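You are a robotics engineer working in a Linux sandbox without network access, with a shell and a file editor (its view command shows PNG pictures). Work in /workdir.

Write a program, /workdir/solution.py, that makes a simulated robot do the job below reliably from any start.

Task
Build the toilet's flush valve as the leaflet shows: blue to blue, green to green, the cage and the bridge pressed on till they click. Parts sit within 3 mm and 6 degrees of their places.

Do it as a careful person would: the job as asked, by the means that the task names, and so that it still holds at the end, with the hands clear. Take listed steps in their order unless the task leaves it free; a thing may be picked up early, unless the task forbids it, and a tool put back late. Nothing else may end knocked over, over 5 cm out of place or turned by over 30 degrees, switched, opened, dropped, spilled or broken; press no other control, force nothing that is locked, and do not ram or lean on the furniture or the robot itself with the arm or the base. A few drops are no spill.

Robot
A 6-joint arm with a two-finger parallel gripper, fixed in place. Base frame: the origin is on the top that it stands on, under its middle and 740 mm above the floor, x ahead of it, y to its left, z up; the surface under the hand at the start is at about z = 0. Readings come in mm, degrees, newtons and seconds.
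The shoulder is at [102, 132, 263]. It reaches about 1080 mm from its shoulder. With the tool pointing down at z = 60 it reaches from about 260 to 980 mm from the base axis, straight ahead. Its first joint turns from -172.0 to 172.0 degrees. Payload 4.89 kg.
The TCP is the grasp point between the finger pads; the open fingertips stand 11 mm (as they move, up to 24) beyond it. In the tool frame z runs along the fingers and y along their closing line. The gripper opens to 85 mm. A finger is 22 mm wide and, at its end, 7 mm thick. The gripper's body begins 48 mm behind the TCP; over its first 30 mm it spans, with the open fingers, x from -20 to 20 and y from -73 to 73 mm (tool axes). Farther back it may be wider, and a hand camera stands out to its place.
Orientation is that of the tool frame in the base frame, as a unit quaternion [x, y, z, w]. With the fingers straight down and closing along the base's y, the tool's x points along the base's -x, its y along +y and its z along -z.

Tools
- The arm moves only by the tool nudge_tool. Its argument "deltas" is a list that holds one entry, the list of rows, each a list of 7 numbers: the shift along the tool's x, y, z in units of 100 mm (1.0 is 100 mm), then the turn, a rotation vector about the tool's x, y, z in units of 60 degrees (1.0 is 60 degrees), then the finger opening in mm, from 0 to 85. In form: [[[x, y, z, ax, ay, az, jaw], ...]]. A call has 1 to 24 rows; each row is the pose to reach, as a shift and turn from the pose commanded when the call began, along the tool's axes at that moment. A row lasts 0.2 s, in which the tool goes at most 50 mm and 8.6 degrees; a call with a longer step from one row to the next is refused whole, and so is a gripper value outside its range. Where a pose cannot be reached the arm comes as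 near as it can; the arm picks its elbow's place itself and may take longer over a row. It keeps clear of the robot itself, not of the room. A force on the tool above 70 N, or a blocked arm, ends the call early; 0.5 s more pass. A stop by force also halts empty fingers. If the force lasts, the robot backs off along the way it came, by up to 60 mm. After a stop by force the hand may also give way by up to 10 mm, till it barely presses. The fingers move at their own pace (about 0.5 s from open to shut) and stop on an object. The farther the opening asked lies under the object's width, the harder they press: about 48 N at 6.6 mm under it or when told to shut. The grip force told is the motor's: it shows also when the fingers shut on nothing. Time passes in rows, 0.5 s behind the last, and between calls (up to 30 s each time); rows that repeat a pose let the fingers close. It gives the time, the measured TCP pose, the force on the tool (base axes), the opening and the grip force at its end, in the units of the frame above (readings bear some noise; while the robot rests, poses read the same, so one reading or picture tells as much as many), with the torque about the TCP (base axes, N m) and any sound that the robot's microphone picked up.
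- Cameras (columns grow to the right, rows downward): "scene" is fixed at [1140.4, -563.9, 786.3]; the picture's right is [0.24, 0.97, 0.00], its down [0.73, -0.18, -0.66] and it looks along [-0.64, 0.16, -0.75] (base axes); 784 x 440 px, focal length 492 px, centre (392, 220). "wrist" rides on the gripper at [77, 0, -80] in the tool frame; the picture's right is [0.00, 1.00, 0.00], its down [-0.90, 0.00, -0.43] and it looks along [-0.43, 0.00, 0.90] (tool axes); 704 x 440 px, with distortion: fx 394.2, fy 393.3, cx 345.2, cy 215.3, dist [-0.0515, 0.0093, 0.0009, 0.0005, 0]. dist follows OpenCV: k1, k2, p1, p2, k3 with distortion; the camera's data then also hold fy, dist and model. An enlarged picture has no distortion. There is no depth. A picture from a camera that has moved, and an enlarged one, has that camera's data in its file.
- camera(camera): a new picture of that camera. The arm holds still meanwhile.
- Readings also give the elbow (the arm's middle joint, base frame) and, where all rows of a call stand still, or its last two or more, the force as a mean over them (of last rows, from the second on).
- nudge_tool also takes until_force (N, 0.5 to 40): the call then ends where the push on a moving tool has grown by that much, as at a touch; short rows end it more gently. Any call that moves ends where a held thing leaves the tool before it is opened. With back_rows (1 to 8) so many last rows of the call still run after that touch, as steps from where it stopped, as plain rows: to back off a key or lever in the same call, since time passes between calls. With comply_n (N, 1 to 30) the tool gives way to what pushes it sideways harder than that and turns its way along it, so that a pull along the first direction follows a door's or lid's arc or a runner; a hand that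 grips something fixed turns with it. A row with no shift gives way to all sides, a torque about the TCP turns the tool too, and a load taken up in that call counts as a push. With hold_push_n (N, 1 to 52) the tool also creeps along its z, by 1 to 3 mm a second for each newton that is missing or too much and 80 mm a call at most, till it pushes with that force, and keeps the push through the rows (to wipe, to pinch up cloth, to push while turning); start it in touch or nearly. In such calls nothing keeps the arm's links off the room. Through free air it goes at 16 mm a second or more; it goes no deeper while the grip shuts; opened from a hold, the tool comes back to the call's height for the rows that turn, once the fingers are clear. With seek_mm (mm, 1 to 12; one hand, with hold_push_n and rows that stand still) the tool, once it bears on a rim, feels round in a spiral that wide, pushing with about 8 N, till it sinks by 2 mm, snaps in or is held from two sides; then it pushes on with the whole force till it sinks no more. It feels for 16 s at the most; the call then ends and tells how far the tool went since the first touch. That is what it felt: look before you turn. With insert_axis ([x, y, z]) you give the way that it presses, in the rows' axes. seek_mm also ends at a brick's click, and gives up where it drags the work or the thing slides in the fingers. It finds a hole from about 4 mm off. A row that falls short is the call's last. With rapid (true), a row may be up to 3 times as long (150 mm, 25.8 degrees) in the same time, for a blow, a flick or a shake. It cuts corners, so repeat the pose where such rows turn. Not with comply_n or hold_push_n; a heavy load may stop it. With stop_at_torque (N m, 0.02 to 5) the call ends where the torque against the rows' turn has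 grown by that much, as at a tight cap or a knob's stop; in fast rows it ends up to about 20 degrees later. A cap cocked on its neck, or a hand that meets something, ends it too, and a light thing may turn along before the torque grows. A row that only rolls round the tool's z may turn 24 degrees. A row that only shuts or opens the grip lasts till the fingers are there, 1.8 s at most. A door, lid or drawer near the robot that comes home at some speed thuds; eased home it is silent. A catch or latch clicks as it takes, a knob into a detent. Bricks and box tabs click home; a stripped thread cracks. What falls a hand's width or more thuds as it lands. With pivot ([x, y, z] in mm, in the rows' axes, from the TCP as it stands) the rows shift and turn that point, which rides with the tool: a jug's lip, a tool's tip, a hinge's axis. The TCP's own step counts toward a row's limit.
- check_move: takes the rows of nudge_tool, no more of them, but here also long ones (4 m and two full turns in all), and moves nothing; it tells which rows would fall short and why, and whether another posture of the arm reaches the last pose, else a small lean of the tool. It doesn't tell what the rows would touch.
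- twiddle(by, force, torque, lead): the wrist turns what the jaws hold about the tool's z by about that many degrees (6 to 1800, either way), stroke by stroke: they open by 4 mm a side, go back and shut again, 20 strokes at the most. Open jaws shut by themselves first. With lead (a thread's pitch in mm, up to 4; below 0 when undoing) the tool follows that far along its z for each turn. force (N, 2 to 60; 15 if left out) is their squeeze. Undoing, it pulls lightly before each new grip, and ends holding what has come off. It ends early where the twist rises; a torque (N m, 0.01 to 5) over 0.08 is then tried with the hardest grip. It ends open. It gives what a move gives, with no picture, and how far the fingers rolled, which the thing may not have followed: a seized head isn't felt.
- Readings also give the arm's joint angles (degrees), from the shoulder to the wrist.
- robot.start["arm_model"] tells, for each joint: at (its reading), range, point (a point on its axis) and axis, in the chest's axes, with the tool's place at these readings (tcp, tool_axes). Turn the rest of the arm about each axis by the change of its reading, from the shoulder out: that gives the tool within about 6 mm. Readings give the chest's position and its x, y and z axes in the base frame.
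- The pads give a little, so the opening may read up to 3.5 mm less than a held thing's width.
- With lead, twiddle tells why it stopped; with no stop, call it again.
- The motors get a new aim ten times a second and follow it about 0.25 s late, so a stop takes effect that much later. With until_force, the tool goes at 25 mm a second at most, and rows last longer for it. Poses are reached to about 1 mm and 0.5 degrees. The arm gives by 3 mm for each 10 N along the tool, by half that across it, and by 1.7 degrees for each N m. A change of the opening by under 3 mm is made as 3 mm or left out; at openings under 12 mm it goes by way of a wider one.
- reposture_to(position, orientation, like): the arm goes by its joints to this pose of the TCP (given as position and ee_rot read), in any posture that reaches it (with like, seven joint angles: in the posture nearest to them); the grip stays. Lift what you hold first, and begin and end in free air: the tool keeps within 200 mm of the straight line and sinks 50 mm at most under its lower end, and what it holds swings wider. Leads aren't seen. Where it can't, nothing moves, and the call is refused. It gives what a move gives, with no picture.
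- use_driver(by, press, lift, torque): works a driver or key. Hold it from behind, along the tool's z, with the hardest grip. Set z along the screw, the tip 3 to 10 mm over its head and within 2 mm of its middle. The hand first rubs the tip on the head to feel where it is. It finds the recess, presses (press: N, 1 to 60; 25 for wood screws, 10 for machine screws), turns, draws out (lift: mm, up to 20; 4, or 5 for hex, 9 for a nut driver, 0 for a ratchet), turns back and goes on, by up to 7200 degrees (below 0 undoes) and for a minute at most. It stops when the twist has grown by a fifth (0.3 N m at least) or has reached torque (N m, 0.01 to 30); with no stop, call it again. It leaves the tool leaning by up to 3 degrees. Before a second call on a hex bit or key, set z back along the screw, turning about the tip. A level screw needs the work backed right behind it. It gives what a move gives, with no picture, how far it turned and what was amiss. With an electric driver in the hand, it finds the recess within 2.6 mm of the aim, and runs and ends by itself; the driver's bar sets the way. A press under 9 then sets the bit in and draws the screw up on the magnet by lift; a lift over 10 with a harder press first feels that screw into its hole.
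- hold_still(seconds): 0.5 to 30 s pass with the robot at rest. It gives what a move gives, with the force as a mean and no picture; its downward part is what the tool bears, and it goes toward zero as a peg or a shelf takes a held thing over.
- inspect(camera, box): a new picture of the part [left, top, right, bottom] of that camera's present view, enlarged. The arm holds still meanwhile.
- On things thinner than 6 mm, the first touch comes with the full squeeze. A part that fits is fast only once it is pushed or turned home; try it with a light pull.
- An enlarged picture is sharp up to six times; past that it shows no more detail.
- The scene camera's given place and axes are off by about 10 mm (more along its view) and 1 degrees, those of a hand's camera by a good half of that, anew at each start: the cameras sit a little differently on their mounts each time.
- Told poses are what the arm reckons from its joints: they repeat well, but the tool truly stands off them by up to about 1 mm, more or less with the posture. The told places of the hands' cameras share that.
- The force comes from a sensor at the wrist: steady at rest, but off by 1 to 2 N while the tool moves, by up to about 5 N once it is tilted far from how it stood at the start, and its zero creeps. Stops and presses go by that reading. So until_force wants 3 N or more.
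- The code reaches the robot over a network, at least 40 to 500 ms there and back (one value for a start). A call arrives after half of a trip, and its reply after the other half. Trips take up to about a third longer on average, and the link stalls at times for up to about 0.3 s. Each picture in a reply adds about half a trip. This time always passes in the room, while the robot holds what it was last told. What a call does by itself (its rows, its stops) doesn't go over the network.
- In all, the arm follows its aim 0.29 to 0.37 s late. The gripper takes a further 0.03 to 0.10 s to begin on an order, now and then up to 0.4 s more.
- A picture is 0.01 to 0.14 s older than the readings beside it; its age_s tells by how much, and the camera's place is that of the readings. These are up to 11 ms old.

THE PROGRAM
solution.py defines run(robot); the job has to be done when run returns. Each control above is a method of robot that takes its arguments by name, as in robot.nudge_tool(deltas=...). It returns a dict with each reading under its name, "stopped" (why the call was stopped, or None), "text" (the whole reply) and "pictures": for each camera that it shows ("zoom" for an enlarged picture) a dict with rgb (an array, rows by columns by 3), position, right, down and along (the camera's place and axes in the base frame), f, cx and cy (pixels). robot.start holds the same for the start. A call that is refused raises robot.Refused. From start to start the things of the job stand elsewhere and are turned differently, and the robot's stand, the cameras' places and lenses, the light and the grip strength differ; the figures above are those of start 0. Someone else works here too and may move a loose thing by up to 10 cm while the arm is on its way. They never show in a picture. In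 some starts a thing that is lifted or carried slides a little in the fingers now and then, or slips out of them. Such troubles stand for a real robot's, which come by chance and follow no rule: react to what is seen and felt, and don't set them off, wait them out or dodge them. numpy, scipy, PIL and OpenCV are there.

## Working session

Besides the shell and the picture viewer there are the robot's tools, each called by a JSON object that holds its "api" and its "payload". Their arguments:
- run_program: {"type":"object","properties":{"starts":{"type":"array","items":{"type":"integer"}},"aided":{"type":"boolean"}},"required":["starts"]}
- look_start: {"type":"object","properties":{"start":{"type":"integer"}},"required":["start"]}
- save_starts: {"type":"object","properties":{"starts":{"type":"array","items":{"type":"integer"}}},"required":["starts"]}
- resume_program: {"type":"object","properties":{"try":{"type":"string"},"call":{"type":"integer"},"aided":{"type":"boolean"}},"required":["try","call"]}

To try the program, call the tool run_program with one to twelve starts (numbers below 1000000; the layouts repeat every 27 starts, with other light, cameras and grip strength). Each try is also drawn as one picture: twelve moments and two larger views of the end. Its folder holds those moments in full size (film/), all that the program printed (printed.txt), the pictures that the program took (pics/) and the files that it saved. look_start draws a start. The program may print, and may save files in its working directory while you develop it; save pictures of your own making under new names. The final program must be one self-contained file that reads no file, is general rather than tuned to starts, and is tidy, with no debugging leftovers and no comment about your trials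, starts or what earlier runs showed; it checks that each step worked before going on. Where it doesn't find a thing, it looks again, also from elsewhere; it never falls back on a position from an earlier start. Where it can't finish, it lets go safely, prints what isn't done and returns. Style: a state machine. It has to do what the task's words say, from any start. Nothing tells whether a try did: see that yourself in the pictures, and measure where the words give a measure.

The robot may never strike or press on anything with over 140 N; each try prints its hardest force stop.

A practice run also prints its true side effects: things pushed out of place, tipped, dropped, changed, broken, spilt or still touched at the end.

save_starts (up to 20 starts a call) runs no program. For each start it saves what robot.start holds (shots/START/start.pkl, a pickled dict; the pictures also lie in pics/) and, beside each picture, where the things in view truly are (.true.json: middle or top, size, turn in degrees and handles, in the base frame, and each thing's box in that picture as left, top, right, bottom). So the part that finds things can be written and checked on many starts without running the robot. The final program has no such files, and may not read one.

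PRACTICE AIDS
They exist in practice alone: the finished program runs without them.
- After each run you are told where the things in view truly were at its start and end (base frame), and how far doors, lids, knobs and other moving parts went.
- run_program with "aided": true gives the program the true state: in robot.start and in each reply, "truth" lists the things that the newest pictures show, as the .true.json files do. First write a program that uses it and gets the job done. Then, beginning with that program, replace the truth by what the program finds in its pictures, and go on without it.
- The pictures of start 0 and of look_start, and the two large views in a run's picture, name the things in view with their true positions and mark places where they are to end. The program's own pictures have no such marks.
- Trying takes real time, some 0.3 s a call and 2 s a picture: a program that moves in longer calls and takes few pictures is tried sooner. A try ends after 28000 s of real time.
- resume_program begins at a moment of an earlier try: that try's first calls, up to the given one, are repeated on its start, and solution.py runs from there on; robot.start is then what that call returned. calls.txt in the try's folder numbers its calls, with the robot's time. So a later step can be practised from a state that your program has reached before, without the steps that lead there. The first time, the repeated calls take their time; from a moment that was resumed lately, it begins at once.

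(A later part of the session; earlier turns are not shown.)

```bash
cd /workdir && cat dev/src/40_bench.py; cat tmp/w1.py
```

```text
# ---------------------------------------------------------------- what is known of the bench

LEVEL = (8, 8, 0, 0, 0, 8)
FINE = (1.5, 1, 0.7, 0.5, 0.4, 0.3)
GOOD = 0.42


class Fixture(Thing):
    """A thing that stands on the table and is not to be moved."""

    def __init__(self, name, shape):
        super().__init__(shape, doubt=LEVEL)
        self.name, self.rests = name, [np.eye(4)]


class Base(Fixture):
    """The valve's base, with all that is fitted to it."""

    def __init__(self):
        super().__init__("base", base_shape())

    def floor(self, point):
        return PLATE[2] * (np.abs(carry(inverse(self.pose), point)[:2]) < PLATE[:2]).all()


class Tray(Fixture):
    def __init__(self):
        super().__init__("tray", tray_shape())

    def floor(self, point):
        return TRAY_FLOOR * (np.abs(carry(inverse(self.pose), point)[:2]) < TRAY).all()


class Grip(NamedTuple):
    """Two opposite faces of a part, from a low to a high z and half a breadth to each side."""

    width: float
    low: float
    high: float
    half: float = 0
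    turn: float = 0  # of the closing line from the part's y
    offset: float = 0  # of the fingers' middle along the closing line


class Part(Thing):
    """A piece of the valve."""

    seat = None  # its foot on the base when it is fitted
    entry = 0  # the height of its foot at which it meets the valve
    grips = ()  # where it can be taken
    squeeze = 6  # how far under its width the fingers close
    bite = 6  # how far the pads must reach over it for a safe hold
    plays = (8, 14, 22, 32, 42)  # how far over its width they may be open before
    sway = (4, 1)  # how far it may slide along the pads, and tip across them
    headroom = 1.5  # how near the fingertips may come to what it lies on
    lean = 60  # how far the hand may lean while it fits the part
    drop = 0  # how far the part may be left to slide home
    press = 0  # the opening of the fingers when they press it down
    clicks = False  # whether it has to be pressed till it clicks
    tilts = (0 * Y, 90 * Y, 180 * Y)  # the ways in which it can lie
    wobble = 5  # how far askew of those it may be
    perch = 0  # how far above the floor a rim or a holder may bear it
    stands = True  # whether it can be put down upright
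    reversible = False  # whether it is the same upside down

    def __init__(self, name, shape, **traits):
        super().__init__(shape)
        vars(self).update(traits, name=name)
        self.rests = rests_of(shape, self.tilts) + [frame(0.7 * self.perch * Z)] * (self.perch > 5)
        self.set_down(None, 0)

    @property
    def height(self):
        return 2 * self.shape.middle[2]

    def set_down(self, pose, since):
        self.pose, self.since, self.resting = pose, since, True
        self.doubt = (6, 6, 6, self.wobble, self.wobble, self.wobble * bool(self.shape.boxes))


def valve_parts():
    """The parts in the leaflet's order. The seal is taken by its wall, so that it stays round."""
    a_float = dict(entry=ROD_TOP, grips=[Grip(37, 0, 28)], press=14, tilts=(0 * Y, 90 * Y), wobble=2, reversible=True)
    a_button = dict(entry=140, squeeze=5, lean=80, drop=8, wobble=1.5, perch=4, stands=False)
    return [
        Part("seal", seal_shape(), seat=(0, 0, 30), entry=36, squeeze=5, bite=3, plays=(8, 14), sway=(1, 6),
             grips=[Grip(13.2, 0, 9, offset=side * 17.1) for side in (-1, 1)], headroom=0.2, lean=13, drop=4, press=32,
             tilts=(0 * Y, 90 * Y), wobble=8, reversible=True),
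        Part("overflow tube", tube_shape(), seat=(0, 0, 26), entry=39, grips=[Grip(24, 30, 76)], press=16,
             tilts=(0 * Y, 100.5 * Y, 48 * Y, 180 * Y), perch=1),
        Part("cage", cage_shape(), seat=(0, 0, 18), entry=102, grips=[Grip(57, 44, 86)], squeeze=7, press=34,
             clicks=True),
        Part("blue float", float_shape(BLUE), seat=(-ROD, 0, 40), **a_float),
        Part("green float", float_shape(GREEN), seat=(ROD, 0, 66), **a_float),
        Part("bridge", bridge_shape(), seat=(0, 0, 104), entry=ROD_TOP, squeeze=7, bite=4, clicks=True,
             grips=[Grip(38, 2, 36, 0, 0), Grip(38, 2, 36, 0, 180),
                    Grip(79.4, 12, 36, 17, 90), Grip(79.4, 12, 36, 17, 270)],
             tilts=(0 * X, 90 * X, -90 * X, 180 * X, 25 * X, -25 * X, 10 * Y, -10 * Y), wobble=8, perch=14),
        Part("blue button", button_shape(BLUE, 13.35, 5.4), seat=(-20, 0, 116), grips=[Grip(26.7, 15, 35)], **a_button),
        Part("green button", button_shape(GREEN, 9.3, 3.85), seat=(20, 0, 116), grips=[Grip(18.6, 15, 35)], **a_button),
    ]


class Bench:
    """All pictures so far, and the poses of the things that they show. A thing that isn't found has no pose."""

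    def __init__(self):
        self.views, self.wrist_camera, self.scene_camera = [], Camera(), Camera()
        self.base, self.leaflet = Base(), Fixture("leaflet", leaflet_shape())
        self.trays = [Tray(), Tray()]
        self.parts = valve_parts()  # those that are yet to be fitted
        self.stand, self.settled = Thing(stand_shape(), np.eye(4)), False

    @property
    def scenery(self):
        return placed(self.stand, self.base, self.leaflet, *self.trays, *self.parts)

    def add(self, picture, camera):
        self.views.append(View(picture, camera, len(self.views)))
        return self.views[-1]

    def witnesses(self, thing, most=4):
        """The newest wrist views that show the thing as it now stands."""
        return [view for view in self.views if view.camera is self.wrist_camera and view.number >= thing.since
                and view.shows(view.pixels(thing.middle), -thing.shape.radius)][-most:]

    def rating(self, thing, views):
        shares, marks = np.reshape([view.agreement(thing, self.scenery) for view in views], (-1, 2)).T
        return shares @ marks / (shares.sum() + 0.15)

    def candidates(self, thing, view, poses=None, level=0):
        """(rating, pose) of likely places of the thing in this view, the best first."""
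        kept, thing.pose = thing.pose, None
        found = []
        for thing.pose in poses or view.guesses(thing, self.scenery, level):
            adjust([thing], [view], self.scenery, np.geomspace(thing.shape.radius / 40 + 1, 0.5, 16))
            found.append((self.rating(thing, [view]), thing.pose))
        thing.pose = kept
        return sorted(found, key=first, reverse=True)

    def choose(self, thing, found, witnesses):
        """Gives the thing that one of the candidate poses which its witnesses bear out best, if they do at all."""
        best = (GOOD, None)
        for _, thing.pose in sorted(found, key=first, reverse=True)[:6]:
            views = witnesses or self.witnesses(thing)
            adjust([thing], views, self.scenery, (2, 2) + FINE)
            best = max(best, (self.rating(thing, views), thing.pose), key=first)
        thing.pose = best[1]

    def find(self, thing, views, poses=None):
        """Searches the views for the thing."""
        found = [pair for view in views for pair in self.candidates(thing, view, poses)]
        self.choose(thing, found, views if len(views) == 1 else None)

    def track(self, thing, view, share, strict):
        """Refits the thing with a new view that shows this share of it; older views count while they agree."""
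        older, least = [other for other in self.witnesses(thing) if other is not view], GOOD * share / (share + 0.15)
        found = self.candidates(thing, view, [thing.pose])
        if thing in self.parts or found[0][0] < least:
            found += self.candidates(thing, view)
        rating, pose = max(found, key=first)
        if rating < least:
            thing.pose = None if thing not in self.trays and (strict or rating < least / 2) else thing.pose
            return
        if thing is not self.base:
            self.choose(thing, found, older + [view])
        if (thing is self.base or thing.pose is None or self.rating(thing, [view]) < rating - 0.06
                or self.rating(thing, older) < GOOD):
            thing.pose, thing.since = pose, view.number

    def review(self, view, focus, ignored):
        """Checks what a new view shows, refits the thing in focus, and looks out for what is missing."""
        for thing in placed(self.base, *self.trays, *self.parts):
            share, mark = view.agreement(thing, self.scenery)
            doubtful = share > 0.6 and mark < GOOD and view.is_near(thing) and thing is not ignored
            if doubtful or thing is focus and share > 0.2:
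                self.track(thing, view, share, thing in (focus, self.base))
        for thing in (self.base, *self.parts):
            if thing.pose is None and thing is not ignored:
                thing.set_down(None, view.number)
                self.find(thing, [view])

    def foresee(self, thing, tool, hand):
        """The share of the thing that the wrist camera would see with the tool and the hand's things at this pose."""
        view = copy.copy([view for view in self.views if view.camera is self.wrist_camera][-1])
        view.told, view.hand = tool @ CAMERA, hand
        return view.outline(thing, self.scenery)[2]

    def between_fingers(self, hold, view):
        """The hold as the view shows it: nearly as it was, unless the part has clearly slid or swung in the pads."""
        (hand, held), view.hand = view.hand, view.hand[:1]
        tool, expected, valve = hand.pose, held.pose, placed(self.base)
        held.doubt = np.repeat((0.12, 0.25), 3)
        adjust([held], [view], valve, FINE)
        best = max((view.agreement(held, valve)[1] + 0.05, held.pose), (GOOD - 0.05, expected), key=first)
        (across, closing), (slide, tip) = np.abs(hold.pose[:3, :2].T), hold.part.sway
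        held.doubt = np.r_[np.maximum(slide * (1 - closing), 0.5), np.maximum(1 + 6 * closing, tip * across)]
        held.doubt[5] *= bool(held.shape.boxes)
        pads = carry(tool, (tip_of(hold.width) - 10) * Z)
        for down, swing in itertools.product(spread(-slide, 4 * slide, 4), (0, -9, 9, -18, 18)):
            held.pose = frame(-down * Z) @ turned_about(pads, swing * tool[:3, 1]) @ expected
            adjust([held], [view], valve, (3, 2.5, 2, 2) + FINE + FINE[-2:])
            change = inverse(expected) @ held.pose
            rating = view.agreement(held, valve)[1] - 0.004 * norm(change[:3, 3]) - 0.002 * norm(turn_of(change))
            best = max(best, (rating, held.pose), key=first)
        return Hold(hold.part, inverse(best[1]) @ tool, hold.width)

    def on_valve(self, part, view):
        """Fits the part on its way down the valve, or astray; its pose against its seat, or None if it isn't seen."""
        seat = self.base.pose @ frame(part.seat)
        part.resting, part.doubt = False, (0.3, 0.3, 5, 3, 3, 1 * bool(part.shape.boxes))
        poses = [raised(seat, height) for height in spread(0, part.entry - part.seat[2], 5)]
        rating, pose = self.candidates(part, view, poses)[0]
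        found = [(GOOD - 0.1, None, True), (rating, pose, False)]
        part.set_down(None, part.since)
        for level in (0, part.entry - 4) if rating < GOOD + 0.1 else ():
            part.resting = level == 0
            for mark, pose in self.candidates(part, view, level=level):
                astray = norm(carry(inverse(seat) @ pose, part.shape.middle)[:2]) > 4
                found += [(mark, pose, part.resting)] * int(astray and mark > max(GOOD + 0.08, rating + 0.15))
        _, part.pose, part.resting = max(found, key=first)
        return None if part.pose is None else inverse(seat) @ part.pose

    def join(self, part):
        """Makes a fitted part a piece of the base."""
        self.parts.remove(part)
        self.base.shape = self.base.shape.joined(part.shape, part.seat)

    def bare(self, points):
        """Whether a picture shows nothing but the table at all these points."""
        for view in self.views:
            pixels = view.pixels(points)
            if view.shows(pixels).all() and (sample(view.colours, pixels[None], cv2.INTER_NEAREST) == TABLE).all():
                return True
        return False

    def sketch(self, view):
        """Finds the large things roughly."""
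        for thing in (self.base, *self.trays):
            if thing.pose is None:
                self.find(thing, [view])
        if self.leaflet.pose is None and self.base.pose is not None:
            self.find(self.leaflet, [view], self.leaflet_poses(view))

    def leaflet_poses(self, view):
        """Poses in which the leaflet faces the base and has its printed seal on a red blob."""
        _, _, stats, middles = cv2.connectedComponentsWithStats((view.colours == RED).astype(np.uint8))
        poses = []
        for pixel, error in itertools.product(middles[1:][stats[1:, 4] > 20], (-24, -12, 0, 12, 24)):
            spot = view.on_level(pixel, PRINTED_SEAL[2] + error) - error * Z
            x, y, _ = spot - self.base.middle
            if 180 < np.hypot(x, y) < 500:
                facing = np.degrees(np.arctan2(-x, y))
                poses += [frame(spot, (facing + off) * Z) @ frame(-PRINTED_SEAL) for off in range(-18, 19, 6)]
        return poses

    def calibrate(self, views):
        """Works out from views of the base how the wrist camera sits, and with it where the large things stand."""
        base, rough = self.base, self.base.pose
        base.doubt = (8, 8, 8, 0.5, 0.5, 8)
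        found = [(view, *pair) for view in views for pair in self.candidates(base, view)[:1] if pair[0] > GOOD]
        base.doubt = LEVEL
        if len(found) < 3:
            return False
        terms = np.vstack([np.c_[-view.told[:3, :3], X, Y] for view, _, _ in found])
        solved = np.linalg.lstsq(terms, np.concatenate([pose[:3, 3] for _, _, pose in found]), rcond=0.02)[0]
        self.wrist_camera.pose = frame(solved[:3])
        base.pose = frame((*solved[3:], 0), turn_of(found[-1][2]) * Z)
        adjust([base], views, [], (4, 3, 3, 2, 2) + FINE + FINE[-2:], [self.wrist_camera])
        if min(self.rating(base, [view]) for view in views) < GOOD:
            base.pose, self.wrist_camera.pose = rough, np.eye(4)
            return False
        shift = frame(base.pose[:3, 3] - rough[:3, 3])
        for thing in placed(self.leaflet, *self.trays):
            thing.pose = shift @ thing.pose
        scene = self.views[0]
        self.scene_camera.pose = inverse(scene.told) @ shift @ scene.told
        return True

    def settle(self):
        """Fits the large things and both cameras to all views together, and tells the trays apart by their holders."""
        things = placed(self.base, self.leaflet, *self.trays)
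        for thing in things[1:]:
            adjust([thing], self.witnesses(thing), things, np.geomspace(8, 1, 12))
        adjust(things, self.views[:1], things, np.geomspace(6, 1, 8), [self.scene_camera], fixed=things)
        adjust(things, self.views, things, FINE, [self.wrist_camera, self.scene_camera])
        for tray in placed(*self.trays):
            options = [(self.rating(Thing(holders(Shape()), pose), self.witnesses(tray)), holders, pose)
                       for holders in (with_body_holders, with_top_holders)
                       for pose in (tray.pose, tray.pose @ frame(turn=180 * Z))]
            _, holders, tray.pose = max(options, key=first)
            tray.shape = holders(tray_shape())
        self.settled = True


def placed(*things):
    return [thing for thing in things if thing.pose is not None]
exec(open('/workdir/dev/lib.py').read())
R=Run('027_start311'); v=R.views[16]; b=R.bench(16,True); p=b.parts[0]; old=p.pose; print(p.middle,v.truth['valve cage'])
A=b.candidates(p,v,[old]); C=b.candidates(p,v)
print([(round(float(r),2),carry(q,p.shape.middle).round().tolist(),round(angle(q[:3,2],Z))) for r,q in A+C[:6]])
im=draw(v,[Thing(p.shape,old)],v.rgb); im=draw(v,[Thing(p.shape,C[0][1])],im[:,:,::-1],col=(255,0,255))
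cv2.imwrite('/workdir/tmp/o.png',im)
```

```bash
cd /workdir && cat dev/src/80_job.py
```

```text
# ---------------------------------------------------------------- the job

VISITS = dict(decide=90, search=30, align=40, bring=24, scan=4)  # how often a state may come up for one part, else 12
LIGHT, FIRM, PUSHES = 7, 12, (26, 38, 50)  # newtons: a touch, a part sliding home, and a click
SHALLOW, DEEP = 5, 6.5  # how far the pads reach over a part: too little to carry it, and what they then feel for


class Job:
    """A state machine: each state is a method that returns the next state, or None at the end."""

    def __init__(self, robot):
        self.hand, self.bench, self.visits = Hand(robot), Bench(), Counter()
        self.grasping, self.move = Move(), Move()  # the last grasp, and the grasp or delivery under way
        self.hold, self.tilt = None, 0  # how the part is held, and how it lay before
        self.on_valve, self.felt_home, self.unseen = False, False, 0  # what is known of the part once it is let go
        self.failures, self.leads, self.unclicked = [], [], []

    def run(self):
        """Goes from state to state. One that comes up too often ends the job; one that breaks off is recovered from."""
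        state = self.survey
        while state:
            self.visits[state.__name__] += 1
            if self.visits[state.__name__] > VISITS.get(state.__name__, 12):
                state = self.give_up
            try:
                state = state()
            except Exception as error:
                print(f"The step {state.__name__} broke off: {error}")
                state = None if state == self.give_up else self.recover
            if state and self.hold and not self.hand.gripping:
                state = self.slipped
        undone = [f"the {part.name} is not fitted" for part in self.bench.parts]
        undone += [f"the {part.name} did not click" for part in self.unclicked]
        print("Not done: " + "; ".join(undone) if undone else "The valve is built.")

    # ---- states

    def survey(self):
        """Finds the large things with the scene camera, moving the arm aside if it hides some."""
        self.bench = bench = Bench()
        bench.sketch(bench.add(self.hand.scene(), bench.scene_camera))
        if posture_for(self.hand.pose) is None or self.hand.joints[0] < -100:
            self.hand.unfold()
        wanted = [bench.base] if self.visits["survey"] > 2 else [bench.base, bench.leaflet, *bench.trays]
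        if placed(*wanted) == wanted:
            return self.calibrate
        self.step_aside(self.visits["survey"])
        return self.survey

    def calibrate(self):
        """Looks at the base from three sides, to learn how the wrist camera sits."""
        views = []
        for _ in range(3):
            if not self.travel(viewpoint(self.bench, self.hand.joints, self.bench.base.middle, 300, unlike=views)):
                return self.recover
            views.append(self.picture())
        return self.take_stock if self.bench.calibrate(views) else self.survey

    def take_stock(self):
        """Looks into the trays and finds the parts, the most striking ones first."""
        bench = self.bench
        for tray in placed(*bench.trays):
            if self.travel(viewpoint(bench, self.hand.joints, tray.middle, 340)):
                self.picture()
        bench.settle()
        for part in sorted(bench.parts, key=lambda part: (GREY in part.shape.colours, -part.height)):
            bench.find(part, bench.views[-3:])
        return self.decide

    def decide(self):
        """Picks the next step from what is known."""
        if not self.bench.settled:
            return self.survey
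        if not self.bench.parts:
            return self.finish
        if self.bench.base.pose is None:
            return self.search
        if self.hold or self.on_valve:
            return self.bring if self.hold else self.check
        if self.part.pose is None:
            return self.search
        self.move = self.planner().taking()
        return self.approach if self.move.cost < NEVER else self.shove

    def search(self):
        """Looks with the wrist camera at the next place where the valve or the part may be."""
        sought = self.sought
        if not self.leads:
            return self.scan
        if self.travel(viewpoint(self.bench, self.hand.joints, self.leads.pop(0), 370, unlike=self.bench.views[-1:])):
            self.look(sought)
        if sought.pose is not None:
            self.leads = []
        return self.decide

    def scan(self):
        """Gathers places to search: what the scene camera shows of the kind, and the surroundings of the trays."""
        bench, sought = self.bench, self.sought
        self.step_aside(self.visits["scan"])
        view = bench.add(self.hand.scene(), bench.scene_camera)
        spots = [carry(pose, sought.shape.middle) for _, pose in bench.candidates(sought, view)[:3]]
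        spots += [thing.middle for thing in placed(bench.base, *bench.trays)]
        spots += view.patches(view.unexplained(bench.scenery), sought.shape)
        for spot in spots:
            if all(norm(spot - lead) > 110 for lead in self.leads):
                self.leads.append(spot)
        return self.search

    def shove(self):
        """Where the fingers have no room, looks again, and if need be pushes the part a little way into the open."""
        hand, part = self.hand, self.part
        if not self.travel(viewpoint(self.bench, hand.joints, part.middle, 280, unlike=self.bench.views[-1:])):
            part.pose = None
            return self.recover
        self.look(part)
        if self.sought.pose is None or self.planner().taking().cost < NEVER:
            return self.decide
        self.move, hand.opening = self.planner().shoving(), 0
        if self.move.cost == NEVER or self.come_down(self.move.tool, LOOSE_HEIGHT) > 3:
            return self.recover
        hand.follow(between(self.move.tool, self.move.goal, 3), until_force=LIGHT / 2)
        part.set_down(frame((hand.pose - self.move.tool)[:3, 3] * (1, 1, 0)) @ part.pose, len(self.bench.views))
        self.rise_to(LOOSE_HEIGHT)
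        return self.shove

    def approach(self):
        """Looks at the part from just above it, and amends the plan to what it sees."""
        part, expected = self.part, self.part.middle
        self.hand.opening = self.move.opening
        if not self.travel(self.lookout(part, 0.55, LOOSE_HEIGHT)):
            return self.recover
        self.look(part)
        if part.pose is None or self.bench.base.pose is None or norm(part.middle - expected) > 15:
            if part.pose is None:
                self.leads = [expected]
                self.failures.append(self.move.tool)
            return self.decide
        planner = self.planner()
        same = planner.taking([[self.move.hold]])
        self.move = same if same.cost < self.move.cost + 12 else planner.taking()
        return self.grasp if self.move.cost < NEVER else self.decide

    def grasp(self):
        """Closes the fingers on the part, and goes on if they hold something of its width."""
        hand, part, move = self.hand, self.part, self.move
        hand.opening = move.opening
        if self.come_down(move.tool, LOOSE_HEIGHT) < 2.5:
            hold = self.deepened(move) if move.hold.depth < SHALLOW else move.hold
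            hand.grip(hold.width - part.squeeze)
            if hand.gripping and abs(hand.width - hold.width) < 5:
                self.grasping, self.hold, self.tilt = move, hold, angle(part.pose[:3, 2], Z)
                part.set_down(None, len(self.bench.views))
                hand.clicked, self.visits["press"], self.visits["check"] = False, 0, 0
                return self.hop if hold.depth < SHALLOW and self.visits["hop"] < 4 else self.lift
            hand.grip(move.opening)
        return self.recover

    def hop(self):
        """Sets a part that is barely held down close by, where the fingers can take it deeper."""
        hand = self.hand
        move = self.planner().hopping(self.hold, hand.pose)
        if move.cost == NEVER:
            return self.lift
        up = raised(hand.pose, HOP)
        over = raised(move.tool, up[2, 3] - move.tool[2, 3])
        if not hand.follow(between(hand.pose, up, 3) + between(up, over, 12)) or not hand.gripping:
            return self.recover
        self.come_down(raised(move.tool, -1), LOOSE_HEIGHT)
        self.let_go(move.goal, move.opening)
        return self.decide

    def lift(self):
        """Takes the part up, clear of all loose things."""
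        return self.decide if self.rise_to(LOOSE_HEIGHT, 9) else self.recover

    def bring(self):
        """Carries the part to its seat, or to a bare place where it can be taken better."""
        self.move = self.planner().delivery(self.hold, self.tilt)
        if self.move.cost == NEVER:
            self.failures += [self.grasping.tool] * 2
            self.move = self.grasping
            return self.put_back
        enough = 0.7 if self.visits["stuck"] else 0.4
        lookout = self.lookout(self.bench.base, enough * self.move.fitting, self.headway)
        return self.align if self.travel(lookout) else self.recover

    def align(self):
        """Looks at the held part and the valve together, until the part stands right over its place."""
        planned = self.move
        self.look(self.bench.base if planned.fitting else None)
        if self.bench.base.pose is None:
            self.leads = [planned.goal[:3, 3]]
            return self.decide
        self.move = self.planner().amended(planned, self.hold, self.tilt)
        if self.move.cost == NEVER or norm(self.move.goal[:3, 3] - planned.goal[:3, 3]) > 15:
            return self.decide
        way = inverse(self.hand.pose) @ self.gate
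        if norm(way[:3, 3]) < 30 and norm(turn_of(way)) < 5 or not self.move.fitting:
            return self.insert
        return self.align if self.come_down(self.gate, self.headway) < 25 else self.recover

    def insert(self):
        """Lowers the part to its place, and stops where it meets something."""
        hand, gate, move = self.hand, self.gate, self.move
        if not move.fitting:
            return self.release if self.come_down(raised(move.tool, -1), self.headway) < 10 else self.recover
        end = raised(move.tool, 0 if move.short else -1.5)
        near = raised(end, min(6, gate[2, 3] - end[2, 3]))
        way = between(hand.pose, gate, 5) + [gate] + between(gate, near, 3.2) + between(near, end, 1.6)
        hand.follow(way, until_force=FIRM)
        return self.release if self.way_left < 3 else self.stuck

    def stuck(self):
        """The part has met something: it backs off for another look, and every other time feels for the way first."""
        hand = self.hand
        if self.visits["stuck"] % 2 == 0:
            hand.seek()
            hand.follow(between(hand.pose, raised(hand.pose, -self.way_left - 1.5), 3.5), until_force=FIRM)
            if self.way_left < 3:
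                return self.release
            self.failures.append(self.move.tool)
        hand.rise(self.gate[2, 3] + 8 - hand.pose[2, 3], 8)
        return self.bring

    def release(self):
        """Lets the part go, unless a look shows that the valve is no longer under it."""
        if self.move.fitting:
            share, mark = self.picture().agreement(self.bench.base, self.bench.scenery)
            if share > 0.15 and mark < GOOD - 0.1 and self.visits["release"] < 4:
                self.rise_to(self.headway)
                return self.decide
        self.on_valve = self.move.fitting
        self.let_go(self.move.goal, self.move.opening)
        return self.press if self.on_valve and self.part.clicks and not self.hand.clicked else self.decide

    def put_back(self):
        """Sets the part down where it was taken from."""
        self.come_down(self.grasping.tool, LOOSE_HEIGHT)
        self.let_go(self.hand.pose @ inverse(self.hold.pose), self.grasping.opening)
        return self.decide

    def check(self):
        """Looks whether the part sits on its seat."""
        bench, part = self.bench, self.part
        part.pose = bench.base.pose @ frame(part.seat)
        unlike = bench.views[-1:] * (self.visits["check"] > 1)
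        if not self.travel(viewpoint(bench, self.hand.joints, part.middle, 220, -12, unlike, part)):
            return self.recover
        self.leads = [part.middle]
        view = self.look(bench.base)
        if bench.base.pose is None:
            return self.decide
        off, pressed = bench.on_valve(part, view), self.visits["press"] >= 3
        centred = off is not None and norm(off[:2, 3]) < 3
        straight = centred and angle(off[:3, 2], Z) < 6
        home = straight and off[2, 3] < 2.5 or self.felt_home and (centred or off is None)
        if home and (self.hand.clicked or pressed or not part.clicks):
            return self.tick_off
        self.unseen = self.unseen + 1 if off is None else 0
        if self.unseen == 1:
            return self.check
        worth_a_touch = straight or home or self.unseen == 2 or centred and not self.visits["press"]
        self.on_valve = worth_a_touch and not pressed and self.planner().pressing().cost < NEVER
        return self.press if self.on_valve else self.decide

    def press(self):
        """Pushes the part down from above: gently, or harder and harder until it clicks."""
        hand, part = self.hand, self.part
        self.move = self.planner().pressing()
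        if self.move.cost == NEVER:
            return self.decide
        hand.opening = part.press
        if self.come_down(raised(self.move.tool, -6), self.headway) < 12 and hand.touched and part.clicks:
            for force in PUSHES:
                if not hand.clicked:
                    hand.push(force)
        self.felt_home = (hand.touched or hand.clicked) and abs(self.way_left) < 2
        hand.rise(35)
        return self.decide

    def tick_off(self):
        """The part is fitted; on to the next."""
        if self.part.clicks and not self.hand.clicked:
            self.unclicked.append(self.part)
        self.bench.join(self.part)
        self.on_valve, self.failures, self.leads = False, [], []
        self.visits.clear()
        return self.decide

    def slipped(self):
        """The part has left the fingers: it is on the valve or somewhere below the hand."""
        place, base = carry(self.hand.pose @ inverse(self.hold.pose), self.part.shape.middle), self.bench.base
        self.on_valve = base.pose is not None and norm((place - base.middle)[:2]) < 90
        self.leads = [place * (1, 1, 0)]
        self.let_go(None, min(85, self.hold.width + LET_GO))
        return self.decide

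    def recover(self):
        """After a move that failed the hand goes up; the pose that it aimed at is shunned if that happens again."""
        if self.move.tool is not None:
            self.failures.append(self.move.tool)
        if not self.rise_to(SAFE_HEIGHT) or self.visits["recover"] % 4 == 0:
            self.hand.unfold()
        return self.decide

    def give_up(self):
        """Sets down what the hand holds, and ends."""
        if self.hold:
            self.put_back()
        return self.finish()

    def finish(self):
        """Takes the hand clear of the valve."""
        self.rise_to(SAFE_HEIGHT + 60)

    # ---- what the states share

    @property
    def part(self):
        return self.bench.parts[0]

    @property
    def sought(self):
        return self.bench.base if self.bench.base.pose is None else self.part

    @property
    def headway(self):
        """The height from which the hand comes down on the valve."""
        top = self.bench.base.shape.skin[:, 2].max()
        return 20 + (max(top, self.part.seat[2] + self.part.height + 10) if self.on_valve else top)

    @property
    def gate(self):
        """The tool's pose with the part just above where it meets the valve."""
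        return raised(self.move.goal, self.part.entry - self.part.seat[2] + 6) @ self.hold.pose

    @property
    def way_left(self):
        return self.hand.pose[2, 3] - self.move.tool[2, 3]

    def planner(self):
        return Planner(self.bench, self.part, self.hand.joints, self.failures[1:], self.visits["release"])

    def things_in_hand(self, tool):
        things = [Thing(hand_shape(round(self.hold.width if self.hold else self.hand.opening)), tool)]
        return things + ([Thing(self.part.shape, tool @ inverse(self.hold.pose))] if self.hold else [])

    def points(self):
        """Points in the tool's frame: of the hand, and of its load as it is held and as it may yet slide."""
        points = [carry(thing.pose, thing.shape.skin[::3]) for thing in self.things_in_hand(np.eye(4))]
        return np.vstack(points + [load + 5 * self.part.sway[0] * Z for load in points[1:]])

    def picture(self):
        view = self.bench.add(self.hand.picture(), self.bench.wrist_camera)
        view.hand = self.things_in_hand(self.hand.pose)
        return view

    def look(self, focus):
        """Takes a picture and brings up to date what is known of the hold and of the bench."""
        view = self.picture()
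        if self.hold:
            self.hold = self.bench.between_fingers(self.hold, view)
            view.hand = self.things_in_hand(self.hand.pose)
        self.bench.review(view, focus, self.part if self.hold or self.on_valve else None)
        return view

    def above(self, tool, height):
        """The pose over this one at which hand and load are that high."""
        return arm_at(ascent(tool, height - carry(tool, self.points())[:, 2].min())[-1])[0]

    def lookout(self, thing, enough, height):
        """A pose over the planned one, drawn back or aside if that shows the camera enough of the thing."""
        terrain, options = Surroundings(self.bench), []
        for shift in itertools.product((0, -60), [0], (0, -50, -100, -150)):
            pose = self.move.tool @ frame(shift)
            if not options or posture_for(pose) is not None:
                pose = self.above(pose, height)
                if not options or terrain.room(carry(pose, self.points())) > 16:
                    share = self.bench.foresee(thing, pose, self.things_in_hand(pose))
                    options.append((min(share, enough) - norm(shift) / 2000, pose))
        return max(options, key=first)[1]

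    def travel(self, goal):
        """Goes over all that is in the way, and high if something tall isn't found; tells whether it came there."""
        if goal is None:
            return False
        bench = self.bench
        heights = (310,) if bench.leaflet.pose is None or bench.base.pose is None else (0, SAFE_HEIGHT, 230, 310)
        stride = STRIDE * (0.6 if self.hold else 1)
        return self.hand.follow(route(Surroundings(bench), self.hand.pose, goal, self.points(), heights, stride))

    def come_down(self, tool, height):
        """Goes over the pose and feels its way down to it; how far from it the tool stays."""
        way = inverse(self.hand.pose) @ tool
        beside = norm((self.hand.pose - tool)[:2, 3]) > 20 or norm(turn_of(way)) > 12
        if not beside or self.travel(self.above(tool, height)):
            way = ascent(tool, self.hand.pose[2, 3] - tool[2, 3], 5)
            self.hand.follow([arm_at(joints)[0] for joints in way[-1:] + way[::-1]], until_force=LIGHT)
        return norm((self.hand.pose - tool)[:3, 3])

    def deepened(self, move):
        """Feels on along the fingers until their tips touch, and gives the hold that they then have."""
        goal = move.tool @ frame((DEEP - move.hold.depth) * Z)
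        self.hand.follow(between(move.tool, goal, 0.6), until_force=LIGHT / 2)
        sunk = (inverse(move.tool) @ self.hand.pose)[2, 3]
        return Hold(self.part, move.hold.pose @ frame(sunk * Z), move.hold.width, depth=move.hold.depth + sunk)

    def rise_to(self, height, stride=15):
        return self.hand.rise(height - carry(self.hand.pose, self.points())[:, 2].min(), stride)

    def let_go(self, pose, opening):
        self.hold, self.felt_home, self.unseen = None, False, 0
        self.part.set_down(pose, len(self.bench.views))
        self.hand.grip(opening)
        self.rise_to(self.headway if self.on_valve else LOOSE_HEIGHT)

    def step_aside(self, count):
        """Swings the arm out of the scene camera's way, to one side or the other."""
        x, y, _ = self.bench.views[0].told[:3, 3]
        toward, terrain = np.degrees(np.arctan2(y, x)), Surroundings(self.bench)
        wanted = sorted((toward - 75, toward + 55), key=abs)[(count - 1) % 2]
        pan = min(terrain.pans, key=lambda pan: abs(pan - wanted) + 10 * max(0, 30 - terrain.shoulder_room(pan)))
        self.travel(arm_at(drawn_in(pan, self.hand.joints[5]))[0])


def run(robot):
    Job(robot).run()
```

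```bash
cd /workdir && cat dev/src/60_plan.py dev/src/70_hand.py
```

```text
# ---------------------------------------------------------------- planning

PITCHES = (0, 8, 16, 24, 32, 45, 58, 70, 80, 90, 105, 120, 135, 150, 165, 180)
ROCKS = (6, 12)  # how far askew a ring can be taken by its wall
SPINS = [frame(turn=spin * Z) for spin in range(0, 360, 15)]
STEEPEST, PARKING_COST, LET_GO = 75, 45, 8
HOP, LOOSE_HEIGHT, SAFE_HEIGHT = 13, 105, 170  # above a peg, above all loose things, and above the valve
STRIDE, TURN = 44, 6.5  # the most in one row
NEVER = np.inf


class Hold:
    """A way to hold a part: the tool's pose in the part's frame, the opening, and how far the pads reach over it."""

    def __init__(self, part, pose, width, cost=0.0, depth=0.0):
        self.part, self.pose, self.width, self.cost, self.depth = part, pose, width, cost, depth

    @cached_property
    def fits(self):
        """Whether only the pads touch the part."""
        return hand_shape(self.width + 5.5).gap(carry(inverse(self.pose), self.part.shape.skin)) > 1.6


@cache
def holds_of(part):
    """Holds at all pitches, in groups of the same orientation; long contact near the pads' middle costs least."""
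    groups = []
    for grip, pitch in itertools.product(part.grips, {*PITCHES, *np.negative(PITCHES[:-1])}):
        width, low, high, half, turn, offset = grip
        zone = np.array([(x, 0, z) for x in spread(-half, half, 2) for z in spread(low, high, 0.5)])
        axes = FLIP @ frame(turn=pitch * Y)
        x, _, z = carry(inverse(axes), zone).T
        step, holds = max(1.0, (high - low) / 10), []
        shifts = np.arange(-12, 13) * max(3, 1.5 * step)
        for across, tip in itertools.product(x.mean() + shifts, np.arange(z.min() + 3.5, z.max() + 12, step)):
            touch = (np.abs(x - across) < 10) & (z < tip) & (z > tip - 34)
            depths = tip - z[touch]
            contact = np.hypot(np.ptp(x[touch]), np.ptp(depths)) if touch.any() else 0
            if contact >= 2.9 and depths.max() > part.bite - 3:
                cost = 20 * max(0, 1 - contact / min(24, high - low)) + 1.5 * abs(x[touch].mean() - across)
                cost += 3 * max(0, 7 - depths.max()) + 16 * max(0, part.bite - depths.max())
                cost += 0.1 * abs(depths.mean() - 12) + 0.3 * abs(zone[touch, 0].mean())
                pose = frame(turn=turn * Z) @ axes @ frame((across, offset, tip - tip_of(width)))
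                holds.append(Hold(part, pose, width, cost, depths.max()))
        groups.append(sorted(holds, key=lambda hold: hold.cost))
        for rock in ROCKS if offset and not pitch else ():
            side = np.sign(offset)
            turn = turned_about(tip_of(width) * Z - side * width / 2 * Y, side * rock * X)
            groups.append([Hold(part, hold.pose @ turn, width, hold.cost + rock / 2, hold.depth) for hold in holds])
    return groups


class Move:
    """Where the tool goes to take or leave a part, with the hold and the fingers' opening there."""

    def __init__(self, cost=NEVER, tool=None, hold=None, opening=None, goal=None, fitting=False):
        self.cost, self.tool, self.hold, self.opening = cost, tool, hold, opening
        self.goal, self.fitting = goal, fitting  # the pose in which the part is left, and whether that is its seat

    @property
    def short(self):
        """Whether the part is let go above its goal, because the fingers have no room farther down."""
        return (self.tool - self.goal @ self.hold.pose)[2, 3] > 0.5


def cheapest(*moves):
    return min(moves, key=lambda move: move.cost)


def lean_of(tool):
    return np.degrees(np.arccos(np.clip(-tool[2, 2], -1, 1)))


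def lean_cost(tool):
    """Leaning costs, and more with the camera on the lower side."""
    return 0.35 * lean_of(tool) + 15 * max(0, -tool[2, 0])


def turning_cost(a, b):
    return np.abs(a - b) @ (0.03, 0.02, 0.02, 0.03, 0.03, 0.025)


def stance_cost(terrain, joints, opening):
    """The cost of standing so, by the room that the hand's body and the arm have."""
    tool, links = arm_at(joints)
    room = terrain.room(carry(tool, hand_points(opening)[1]))
    room = room and min(room, terrain.room(underside(links[1:])))
    if not room:
        return NEVER
    strain = max(0, 36 - joints[2]) + max(0, joints[2] - 146) + max(0, abs(joints[5]) - 155) + max(0, -100 - joints[0])
    brushing = 2 * max(0, 20 - terrain.shoulder_room(joints[0])) + 60 / (1 + terrain.room(underside(links[:1]))) ** 2
    return 60 / room + 0.6 * strain + brushing


def squared(part, scenery):
    """The part's pose, set exactly level and on the floor if it nearly stands so."""
    up = part.pose[:3, 2] * np.sign(part.pose[2, 2])
    if not part.resting or part.shape.boxes or angle(up, Z) > 5:
        return part.pose
    pose = turned_about(part.middle, np.degrees(np.cross(up, Z))) @ part.pose
    above = carry(pose, part.shape.skin)[:, 2].min() - floor_at(part.middle, scenery)
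    return raised(pose, -above) if above < 1.5 else pose


def forms_of(part, pose):
    """The part's pose, and the poses that look the same; a round part gets its y axis level."""
    poses = [pose] + [pose @ frame(2 * part.shape.middle * Z, 180 * X)] * part.reversible
    if part.shape.boxes:
        return poses
    level = [pose @ frame(turn=np.degrees(np.arctan2(pose[2, 1], pose[2, 0])) * Z) for pose in poses]
    return [pose @ spin for pose in level if pose[2, 2] > -0.5 or not part.reversible for spin in SPINS]


class Planner:
    """Chooses how to take a part and where to bring it."""

    def __init__(self, bench, part, joints, barred=(), parked=0):
        self.bench, self.part, self.joints, self.barred, self.parked = bench, part, joints, barred, parked
        self.others = [thing for thing in bench.scenery if thing is not part]
        self.wide = Surroundings(bench, part)
        self.terrains, self.deliveries = {}, {}

    def near(self, point):
        key = tuple(np.round(point[:2] / 20))
        if key not in self.terrains:
            self.terrains[key] = near_terrain(self.others, point)
        return self.terrains[key]

    def reach_cost(self, tool, opening, rise):
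        """The cost of coming straight down to this pose, and the joints there."""
        joints = posture_for(tool)
        if joints is None or posture_for(raised(tool, rise)) is None:
            return NEVER, None
        ways = [inverse(other) @ tool for other in self.barred]
        barred = any(norm(way[:3, 3]) < 40 and norm(turn_of(way)) < 25 for way in ways)
        return 60 * barred + stance_cost(self.wide, joints, opening), joints

    def leaving(self, hold, goals, lean, drop, rise, fitting):
        """The best way to leave the held part in one of the goal poses."""
        best, opening = Move(), min(85, hold.width + LET_GO)
        options = [(goal, goal @ hold.pose) for goal in goals]
        if not options or lean_of(options[0][1]) > lean:
            return best
        fingers = np.vstack([hand_points(hold.width)[0], hand_points(opening)[0]])
        for goal, tool in options:
            terrain = self.near(goal[:3, 3])
            for short in range(drop + 1):
                room = terrain.room(carry(tool, fingers) + short * Z, -0.3)
                cost = (1 + fitting) * lean_cost(tool) + 2 * short + (30 / room if room else NEVER)
                if cost < best.cost:
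                    extra, joints = self.reach_cost(raised(tool, short), opening, rise)
                    cost += extra + (turning_cost(joints, self.joints) if extra < NEVER else 0)
                    best = cheapest(best, Move(cost, raised(tool, short), hold, opening, goal, fitting))
                    if joints is None or extra < NEVER:
                        break
        return best

    def seats(self):
        seat = self.bench.base.pose @ frame(self.part.seat)
        return [seat] if self.part.shape.boxes else [seat @ spin for spin in SPINS]

    def fitting(self, hold, goals, lean):
        part = self.part
        return self.leaving(hold, goals, lean, part.drop, part.entry - part.seat[2] + 20, True)

    @cached_property
    def berths(self):
        """Groups of poses in which the part can be put down on the bare table: (lying, surcharge, poses)."""
        about, (upright, lying), groups = frame(turn=180 * Z), self.part.rests[:2], []
        for rest in [upright] * self.part.stands + [lying, about @ lying @ about]:
            centred = frame(-carry(rest, self.part.shape.middle) * (1, 1, 0)) @ rest
            goals = [frame(spot) @ spin @ centred for spot in self.free_spots for spin in SPINS[::2]]
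            if rest is upright:
                groups += [(False, 0, goals)]
            else:
                groups += [(True, 0, [goal for goal in goals if self.handy(goal)]), (True, 25, goals)]
        return groups

    def handy(self, goal):
        """Whether the arm can freely take the part again as it lies so, with the hand leaning toward its top."""
        x, y, _ = top = goal[:3, 2]
        tool = frame(carry(goal, self.part.shape.middle) + 15 * Z, 32 * np.cross(Z, top))
        return self.reach_cost(tool @ frame(turn=np.degrees(np.arctan2(y, x)) * Z) @ FLIP, 50, 60)[0] < 6

    @cached_property
    def later_cost(self):
        """What putting the part down costs beyond the usual: an awkward seat, and each time it was put down before."""
        return np.clip(self.pressing().cost - 10, 0, 100) + 20 * self.parked

    @cached_property
    def free_spots(self):
        """Places near the valve where the table is seen to be bare and the arm has its full freedom."""
        disc = np.array([carry(spin, r * X) for spin in SPINS for r in np.linspace(15, self.part.shape.radius + 20, 4)])
        spots, chosen = [], []
        for pan, reach in itertools.product(range(-96, 121, 3), range(380, 780, 25)):
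            spot = carry(frame(SHOULDER * X, pan * Z), reach * X)
            spots.append((norm(spot - self.bench.base.middle) + abs(norm(spot) - 580) + 10 * max(0, -75 - pan), spot))
        for _, spot in sorted(spots, key=first):
            if len(chosen) < 4 and all(norm(spot - other) > 100 for other in chosen):
                if self.wide.room(spot + disc + Z, 0.5) > 8 and self.bench.bare(spot + disc):
                    chosen.append(spot)
        return chosen

    def delivery(self, hold, tilt):
        """The best way on with the part in this hold: to its seat, else to the table to be taken better."""
        if hold not in self.deliveries:
            move = self.fitting(hold, self.seats(), self.part.lean)
            for lying, cost, goals in self.berths if move.cost > PARKING_COST + 15 else ():
                cost += PARKING_COST * (2.5 if lying and tilt < 130 else 1) + self.later_cost
                if move.cost > cost + 15:
                    parking = self.leaving(hold, goals, 91, 2, 70, False)
                    parking.cost += cost
                    move = cheapest(move, parking)
            self.deliveries[hold] = move
        return self.deliveries[hold]

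    def amended(self, move, hold, tilt):
        """The same delivery with the hold and the valve as they are now; another one if that no longer works."""
        if move.fitting:
            seat = min(self.seats(), key=lambda seat: norm(turn_of(inverse(seat) @ move.goal)))
            same = self.fitting(hold, [seat], self.part.lean + 10)
        else:
            same = self.leaving(hold, [move.goal], 100, 6, 70, False)
        return same if same.cost < NEVER else self.delivery(hold, tilt)

    def taking(self, choice=None):
        """The best way to take the part; at need the fingers come askew, and swivel it as they close."""
        pose = squared(self.part, self.others)
        upright = not self.part.shape.boxes and abs(pose[2, 2]) > 0.9
        for swivels in [(0,)] + [(-15, 15), (-30, 30), (-42, 42)] * (not upright):
            turns = [turned_about(self.part.middle, swivel * Z) for swivel in swivels]
            forms = [turn @ form for turn in turns for form in forms_of(self.part, pose)]
            best = self.best_hold(pose, forms, choice or holds_of(self.part))
            if best.cost < NEVER:
                break
        return best

    def best_hold(self, pose, forms, choice):
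        """The best of the holds on these forms of the part's pose, counting in the way to bring it to its place."""
        part, best, tilt = self.part, Move(), angle(self.part.pose[:3, 2], Z)
        without, with_ = self.near(part.middle), near_terrain(self.others + [Thing(part.shape, pose)], part.middle)
        options = []
        for form, holds in itertools.product(forms, choice):
            tool = form @ holds[0].pose
            if lean_of(tool) < STEEPEST and abs(tool[2, 1]) < 0.6:
                later = 0.7 * lean_of(holds[0].pose) if lean_of(holds[0].pose) <= part.lean else PARKING_COST
                options += [(lean_cost(tool) + hold.cost + min(later, PARKING_COST), form, hold) for hold in holds]
        for least, form, hold in sorted(options, key=first):
            if least + 12 > best.cost:
                break
            tool = form @ hold.pose
            if not hold.fits or lean_cost(tool) + hold.cost + self.deliveries.get(hold, Move(0)).cost + 7 > best.cost:
                continue
            joints = posture_for(tool)
            room, opening = self.finger_room(tool, hold.width, without, with_) if joints is not None else (0, 0)
            if not room:
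                continue
            extra = 45 / room + turning_cost(joints, self.joints)
            if least + extra + 7 < best.cost:
                cost = lean_cost(tool) + hold.cost + extra + self.reach_cost(tool, opening, 60)[0]
                if cost < best.cost:
                    best = cheapest(best, Move(cost + self.delivery(hold, tilt).cost, tool, hold, opening))
        return best

    def finger_room(self, tool, width, without, with_):
        """The most room that the fingers can have on their way down and shut, and the opening that gives it."""
        best, swept = (0, 0), NEVER
        for opening in sorted({min(85, width + more) for more in (0, *self.part.plays)}):
            points = carry(tool, hand_points(opening)[0])
            swept = min(swept, without.room(points, self.part.headroom))
            if swept <= best[0]:
                break
            if opening > width:
                best = max(best, (min(swept, with_.room(points, self.part.headroom)), opening), key=first)
        return best

    def hopping(self, hold, tool):
        """The best way to set the part that the tool has just gripped down again, a little aside on the same floor."""
        pose, opening, best = tool @ inverse(hold.pose), min(85, hold.width + LET_GO), Move()
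        skin, middle = carry(pose, self.part.shape.skin), carry(pose, self.part.shape.middle)
        points = np.vstack([skin, carry(tool, np.vstack(hand_points(opening)))])
        terrain, floor = self.near(middle), floor_at(middle, self.others)
        for spin, length in itertools.product(SPINS, (45, 60, 75)):
            way = length * spin[:3, 0]
            shift = frame(way + (floor - skin[:, 2].min()) * Z)
            room = floor_at(middle + way, self.others) == floor and terrain.room(carry(shift, points) + Z, 0.5)
            if room and all(terrain.room(points + HOP * Z + share * way, 1) for share in (0.2, 0.4, 0.6, 0.8)):
                cost = 60 / room + 0.1 * length + self.reach_cost(shift @ tool, opening, 60)[0]
                best = cheapest(best, Move(cost, shift @ tool, hold, opening, shift @ pose))
        return best

    def shoving(self):
        """The best way to push the part into the open with shut fingers: from the move's tool pose to its goal."""
        part, best, fingers = self.part, Move(), hand_points(0)[0]
        skin, out = carry(part.pose, part.shape.skin), unit((part.middle - SHOULDER) * (1, 1, 0))
        without, with_ = self.near(part.middle), near_terrain(self.others + [part], part.middle)
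        low, high = skin[:, 2].min(), skin[:, 2].max()
        footprint = np.c_[skin[::3, :2], np.full(len(skin[::3]), low + 3)]
        for spin, length, roll, lean in itertools.product(SPINS, (20, 35), SPINS[::6], (0, 20, 40)):
            way, end = spin[:3, 0], part.middle + length * spin[:3, 0]
            axes = frame(turn=lean * np.cross(out, Z)) @ spin @ roll @ FLIP
            cost = lean_cost(axes) + 30 - self.wide.room(footprint + length * way, 0.5)
            cost += 0.2 * abs(norm(end - SHOULDER) - 650) + 0.2 * max(0, 200 - norm(end - self.bench.base.middle))
            if cost > best.cost or norm(end - SHOULDER) > max(900, norm(part.middle - SHOULDER)):
                continue
            if not all(without.room(skin + 3 * Z + step * way, 0.5) for step in (8, 14, 20, length)):
                continue
            tips = carry(axes, fingers)
            tips, (along, beside) = tips - tips[:, 2].min() * Z, ((skin - part.middle) @ spin[:3, :2]).T
            behind = part.middle + (along[np.abs(beside) < 13].min() - 4) * way
            behind = (behind - tips[tips[:, 2] < 8].mean(0) - np.ptp(tips[tips[:, 2] < 8] @ way) / 2 * way) * (1, 1, 0)
            for z in np.arange(low + 2, high - 3.5, 1.5):
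                start, steps = tips + behind + z * Z, range(5, length + 9, 5)
                if with_.room(start, 1) and all(without.room(start + step * way, 1) for step in steps):
                    tool = frame(start[0] - carry(axes, fingers[0])) @ axes
                    goal = frame((length + 4) * way) @ tool
                    cost += z - low + self.reach_cost(tool, 0, 60)[0] + self.reach_cost(goal, 0, 60)[0]
                    best = cheapest(best, Move(cost, tool, goal=goal))
                    break
        return best

    def pressing(self):
        """The best pose of the tool with its fingertips on top of the seated part."""
        part, best = self.part, Move()
        top = self.bench.base.pose @ frame(part.seat + part.height * Z)
        for spin in SPINS:
            tool = top @ spin @ FLIP @ frame(-tip_of(part.press) * Z)
            room = self.near(top[:3, 3]).room(carry(tool, hand_points(part.press)[0]), 1)
            cost, joints = self.reach_cost(tool, part.press, 40)
            if room and cost < NEVER:
                best = cheapest(best, Move(cost + 30 / room + turning_cost(joints, self.joints), tool))
        return best


def viewpoint(bench, joints, target, distance, slant=5, unlike=(), subject=None):
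    """A pose of the tool from which the wrist camera sees the target, if possible turned away from earlier views."""
    terrain, mount, best = Surroundings(bench), CAMERA @ bench.wrist_camera.pose, Move()
    for spin, lean, scale in itertools.product(SPINS, (0, -12, -25, 12, 25), (1, 1.25)):
        tool = spin @ FLIP @ frame(turn=lean * Y)
        camera = tool @ mount
        camera[:3, 3] = target - distance * scale * unit(camera[:3, 2] - 0.1 * camera[:3, 1])
        tool = camera @ inverse(mount)
        posture = posture_for(tool)
        if posture is None or tool[2, 3] < SAFE_HEIGHT - 20:
            continue
        cost = turning_cost(posture, joints) + 0.2 * abs(lean - slant) + 30 * (scale - 1)
        cost += 0.5 * max([0] + [80 - norm(turn_of(inverse(view.told) @ camera)) for view in unlike])
        if cost < best.cost:
            sight = np.linspace(camera[:3, 3], target + 0.55 * (camera[:3, 3] - target), 12)
            cost += stance_cost(terrain, posture, 85) + 200 / (1 + terrain.room(carry(tool, hand_points(85)[0])))
            cost += 30 * (not terrain.room(sight))
            if subject and cost < best.cost:
                cost += 40 * (1 - bench.foresee(subject, tool, [Thing(hand_shape(subject.press), tool)]))
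            best = cheapest(best, Move(cost, tool))
    return best.tool


def ascent(pose, rise, stride=20):
    """Joints on the way straight up; where the arm is too short for that, it draws in."""
    way = [joints_of(pose)]
    for height in spread(0, max(rise, 0), stride)[1:]:
        joints = joints_of(raised(pose, height))
        if joints is None or joints[2] < LOWEST_JOINTS[2] - 2:
            break
        way.append(joints)
    while arm_at(way[-1])[0][2, 3] < pose[2, 3] + rise - 1 and way[-1][1] > 0:
        way.append(way[-1] + (0, -2, 2, 0, 0, 0))
    return way


def swing(start, goal, stride):
    """Joints on the way from one posture to another, about a row apart."""
    fine = np.linspace(start, goal, 61)
    poses = [arm_at(joints)[0] for joints in fine]
    rows = np.cumsum([0] + [length_in_rows(inverse(a) @ b, stride) + 1e-6 for a, b in zip(poses, poses[1:])])
    return [start + (goal - start) * t for t in np.interp(spread(0, rows[-1], 0.95), rows, np.linspace(0, 1, 61))]


def length_in_rows(way, stride):
    return max(norm(way[:3, 3]) / stride, norm(turn_of(way)) / TURN)


def route(terrain, start, goal, points, heights, stride):
    """Poses from start to goal: up, across and down, at the first height with room for these points of the tool."""
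    def clear(joints):
        tool, links = arm_at(joints)
        hand = carry(tool, points)
        high = hand[:, 2].min() > LOOSE_HEIGHT - 10
        return high and terrain.room(hand) > 16 and terrain.room(underside(links[1:])) > 8

    for height in heights:
        up, down = (ascent(end, height - carry(end, points)[:, 2].min()) for end in (start, goal))
        across = swing(up[-1], down[-1], stride)
        if all(map(clear, across)):
            break
    return [arm_at(joints)[0] for joints in up[1:] + across + down[::-1]]
# ---------------------------------------------------------------- moving

def between(start, goal, stride):
    """Poses along the straight way to the goal, a row apart."""
    way = inverse(start) @ goal
    count = int(length_in_rows(way, stride)) + 1
    return [start @ frame(way[:3, 3] * k / count, turn_of(way) * k / count) for k in range(1, count + 1)]


class Hand:
    """The robot's moves, and what it last reported."""

    def __init__(self, robot):
        self.robot, self.opening, self.clicked, self.touched = robot, 85, False, False
        self.note(robot.start)
        self.aim = self.pose  # the pose last commanded, from which the rows count

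    def note(self, reply):
        self.clicked |= "snap" in str(reply.get("heard"))
        if "position" in reply:
            self.pose = frame(reply["position"], Rotation.from_quat(reply["ee_rot"]).as_rotvec(degrees=True))
            self.joints = np.delete(reply["joint angles"], 2)
            self.width, self.gripping = reply["grip_width"], reply["grip_force"] > 2
        return reply

    def picture(self):
        """An undistorted picture of the wrist camera, whose place also tells the tool's pose most exactly."""
        picture = self.note(self.robot.inspect(camera="wrist", box=[0, 0, 704, 440]))["pictures"]["zoom"]
        self.pose = pose_of(picture) @ inverse(CAMERA)
        self.reckon(self.aim)
        return picture

    def scene(self):
        return self.note(self.robot.camera(camera="scene"))["pictures"]["scene"]

    def rows(self, poses, **options):
        """One call through these poses; tells whether it ran to its end."""
        ways = [inverse(self.aim) @ pose for pose in poses]
        rows = [np.r_[way[:3, 3] / 100, turn_of(way) / 60, self.opening].tolist() for way in ways]
        self.touched = bool(self.note(self.robot.nudge_tool(deltas=[rows], **options))["stopped"])
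        self.reckon(self.pose if self.touched or "hold_push_n" in options else poses[-1])
        return not self.touched

    def reckon(self, aim):
        """Draws the commanded pose a little toward the measured one, or all the way if the arm fell short."""
        miss = inverse(aim) @ self.pose
        close = norm(miss[:3, 3]) < 4 and norm(turn_of(miss)) < 2
        self.aim = aim @ frame(0.25 * miss[:3, 3], 0.25 * turn_of(miss)) if close else self.pose

    def follow(self, poses, **options):
        """Goes through the poses; tells whether it came to the last one."""
        while poses:
            lead = between(self.aim, poses[0], STRIDE + 4)[:-1]
            chunk, poses = (lead + poses)[:20], (lead + poses)[20:]
            if not self.rows(chunk + chunk[-1:], **options) or norm(self.pose[:3, 3] - chunk[-1][:3, 3]) > 20:
                return False
        return True

    def rise(self, by, stride=15):
        return self.follow([arm_at(joints)[0] for joints in ascent(self.pose, by, stride)[1:]])

    def grip(self, opening):
        self.opening = opening
        self.rows([self.aim] * 3)

    def push(self, force):
        self.rows([self.aim] * 7, hold_push_n=force)

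    def seek(self):
        """Feels round on a rim for the way down."""
        self.rows([self.aim] * 3, hold_push_n=8, seek_mm=4, insert_axis=(-self.pose[2, :3]).tolist())

    def unfold(self):
        """Goes by the joints to a posture high above the table, clear of the robot's own mast."""
        joints = drawn_in(self.joints[0], self.joints[5])
        pose = arm_at(joints)[0]
        self.note(self.robot.reposture_to(position=pose[:3, 3].tolist(), like=np.insert(joints, 2, 0).tolist(),
                                          orientation=Rotation.from_matrix(pose[:3, :3]).as_quat().tolist()))
        self.aim = self.pose
```

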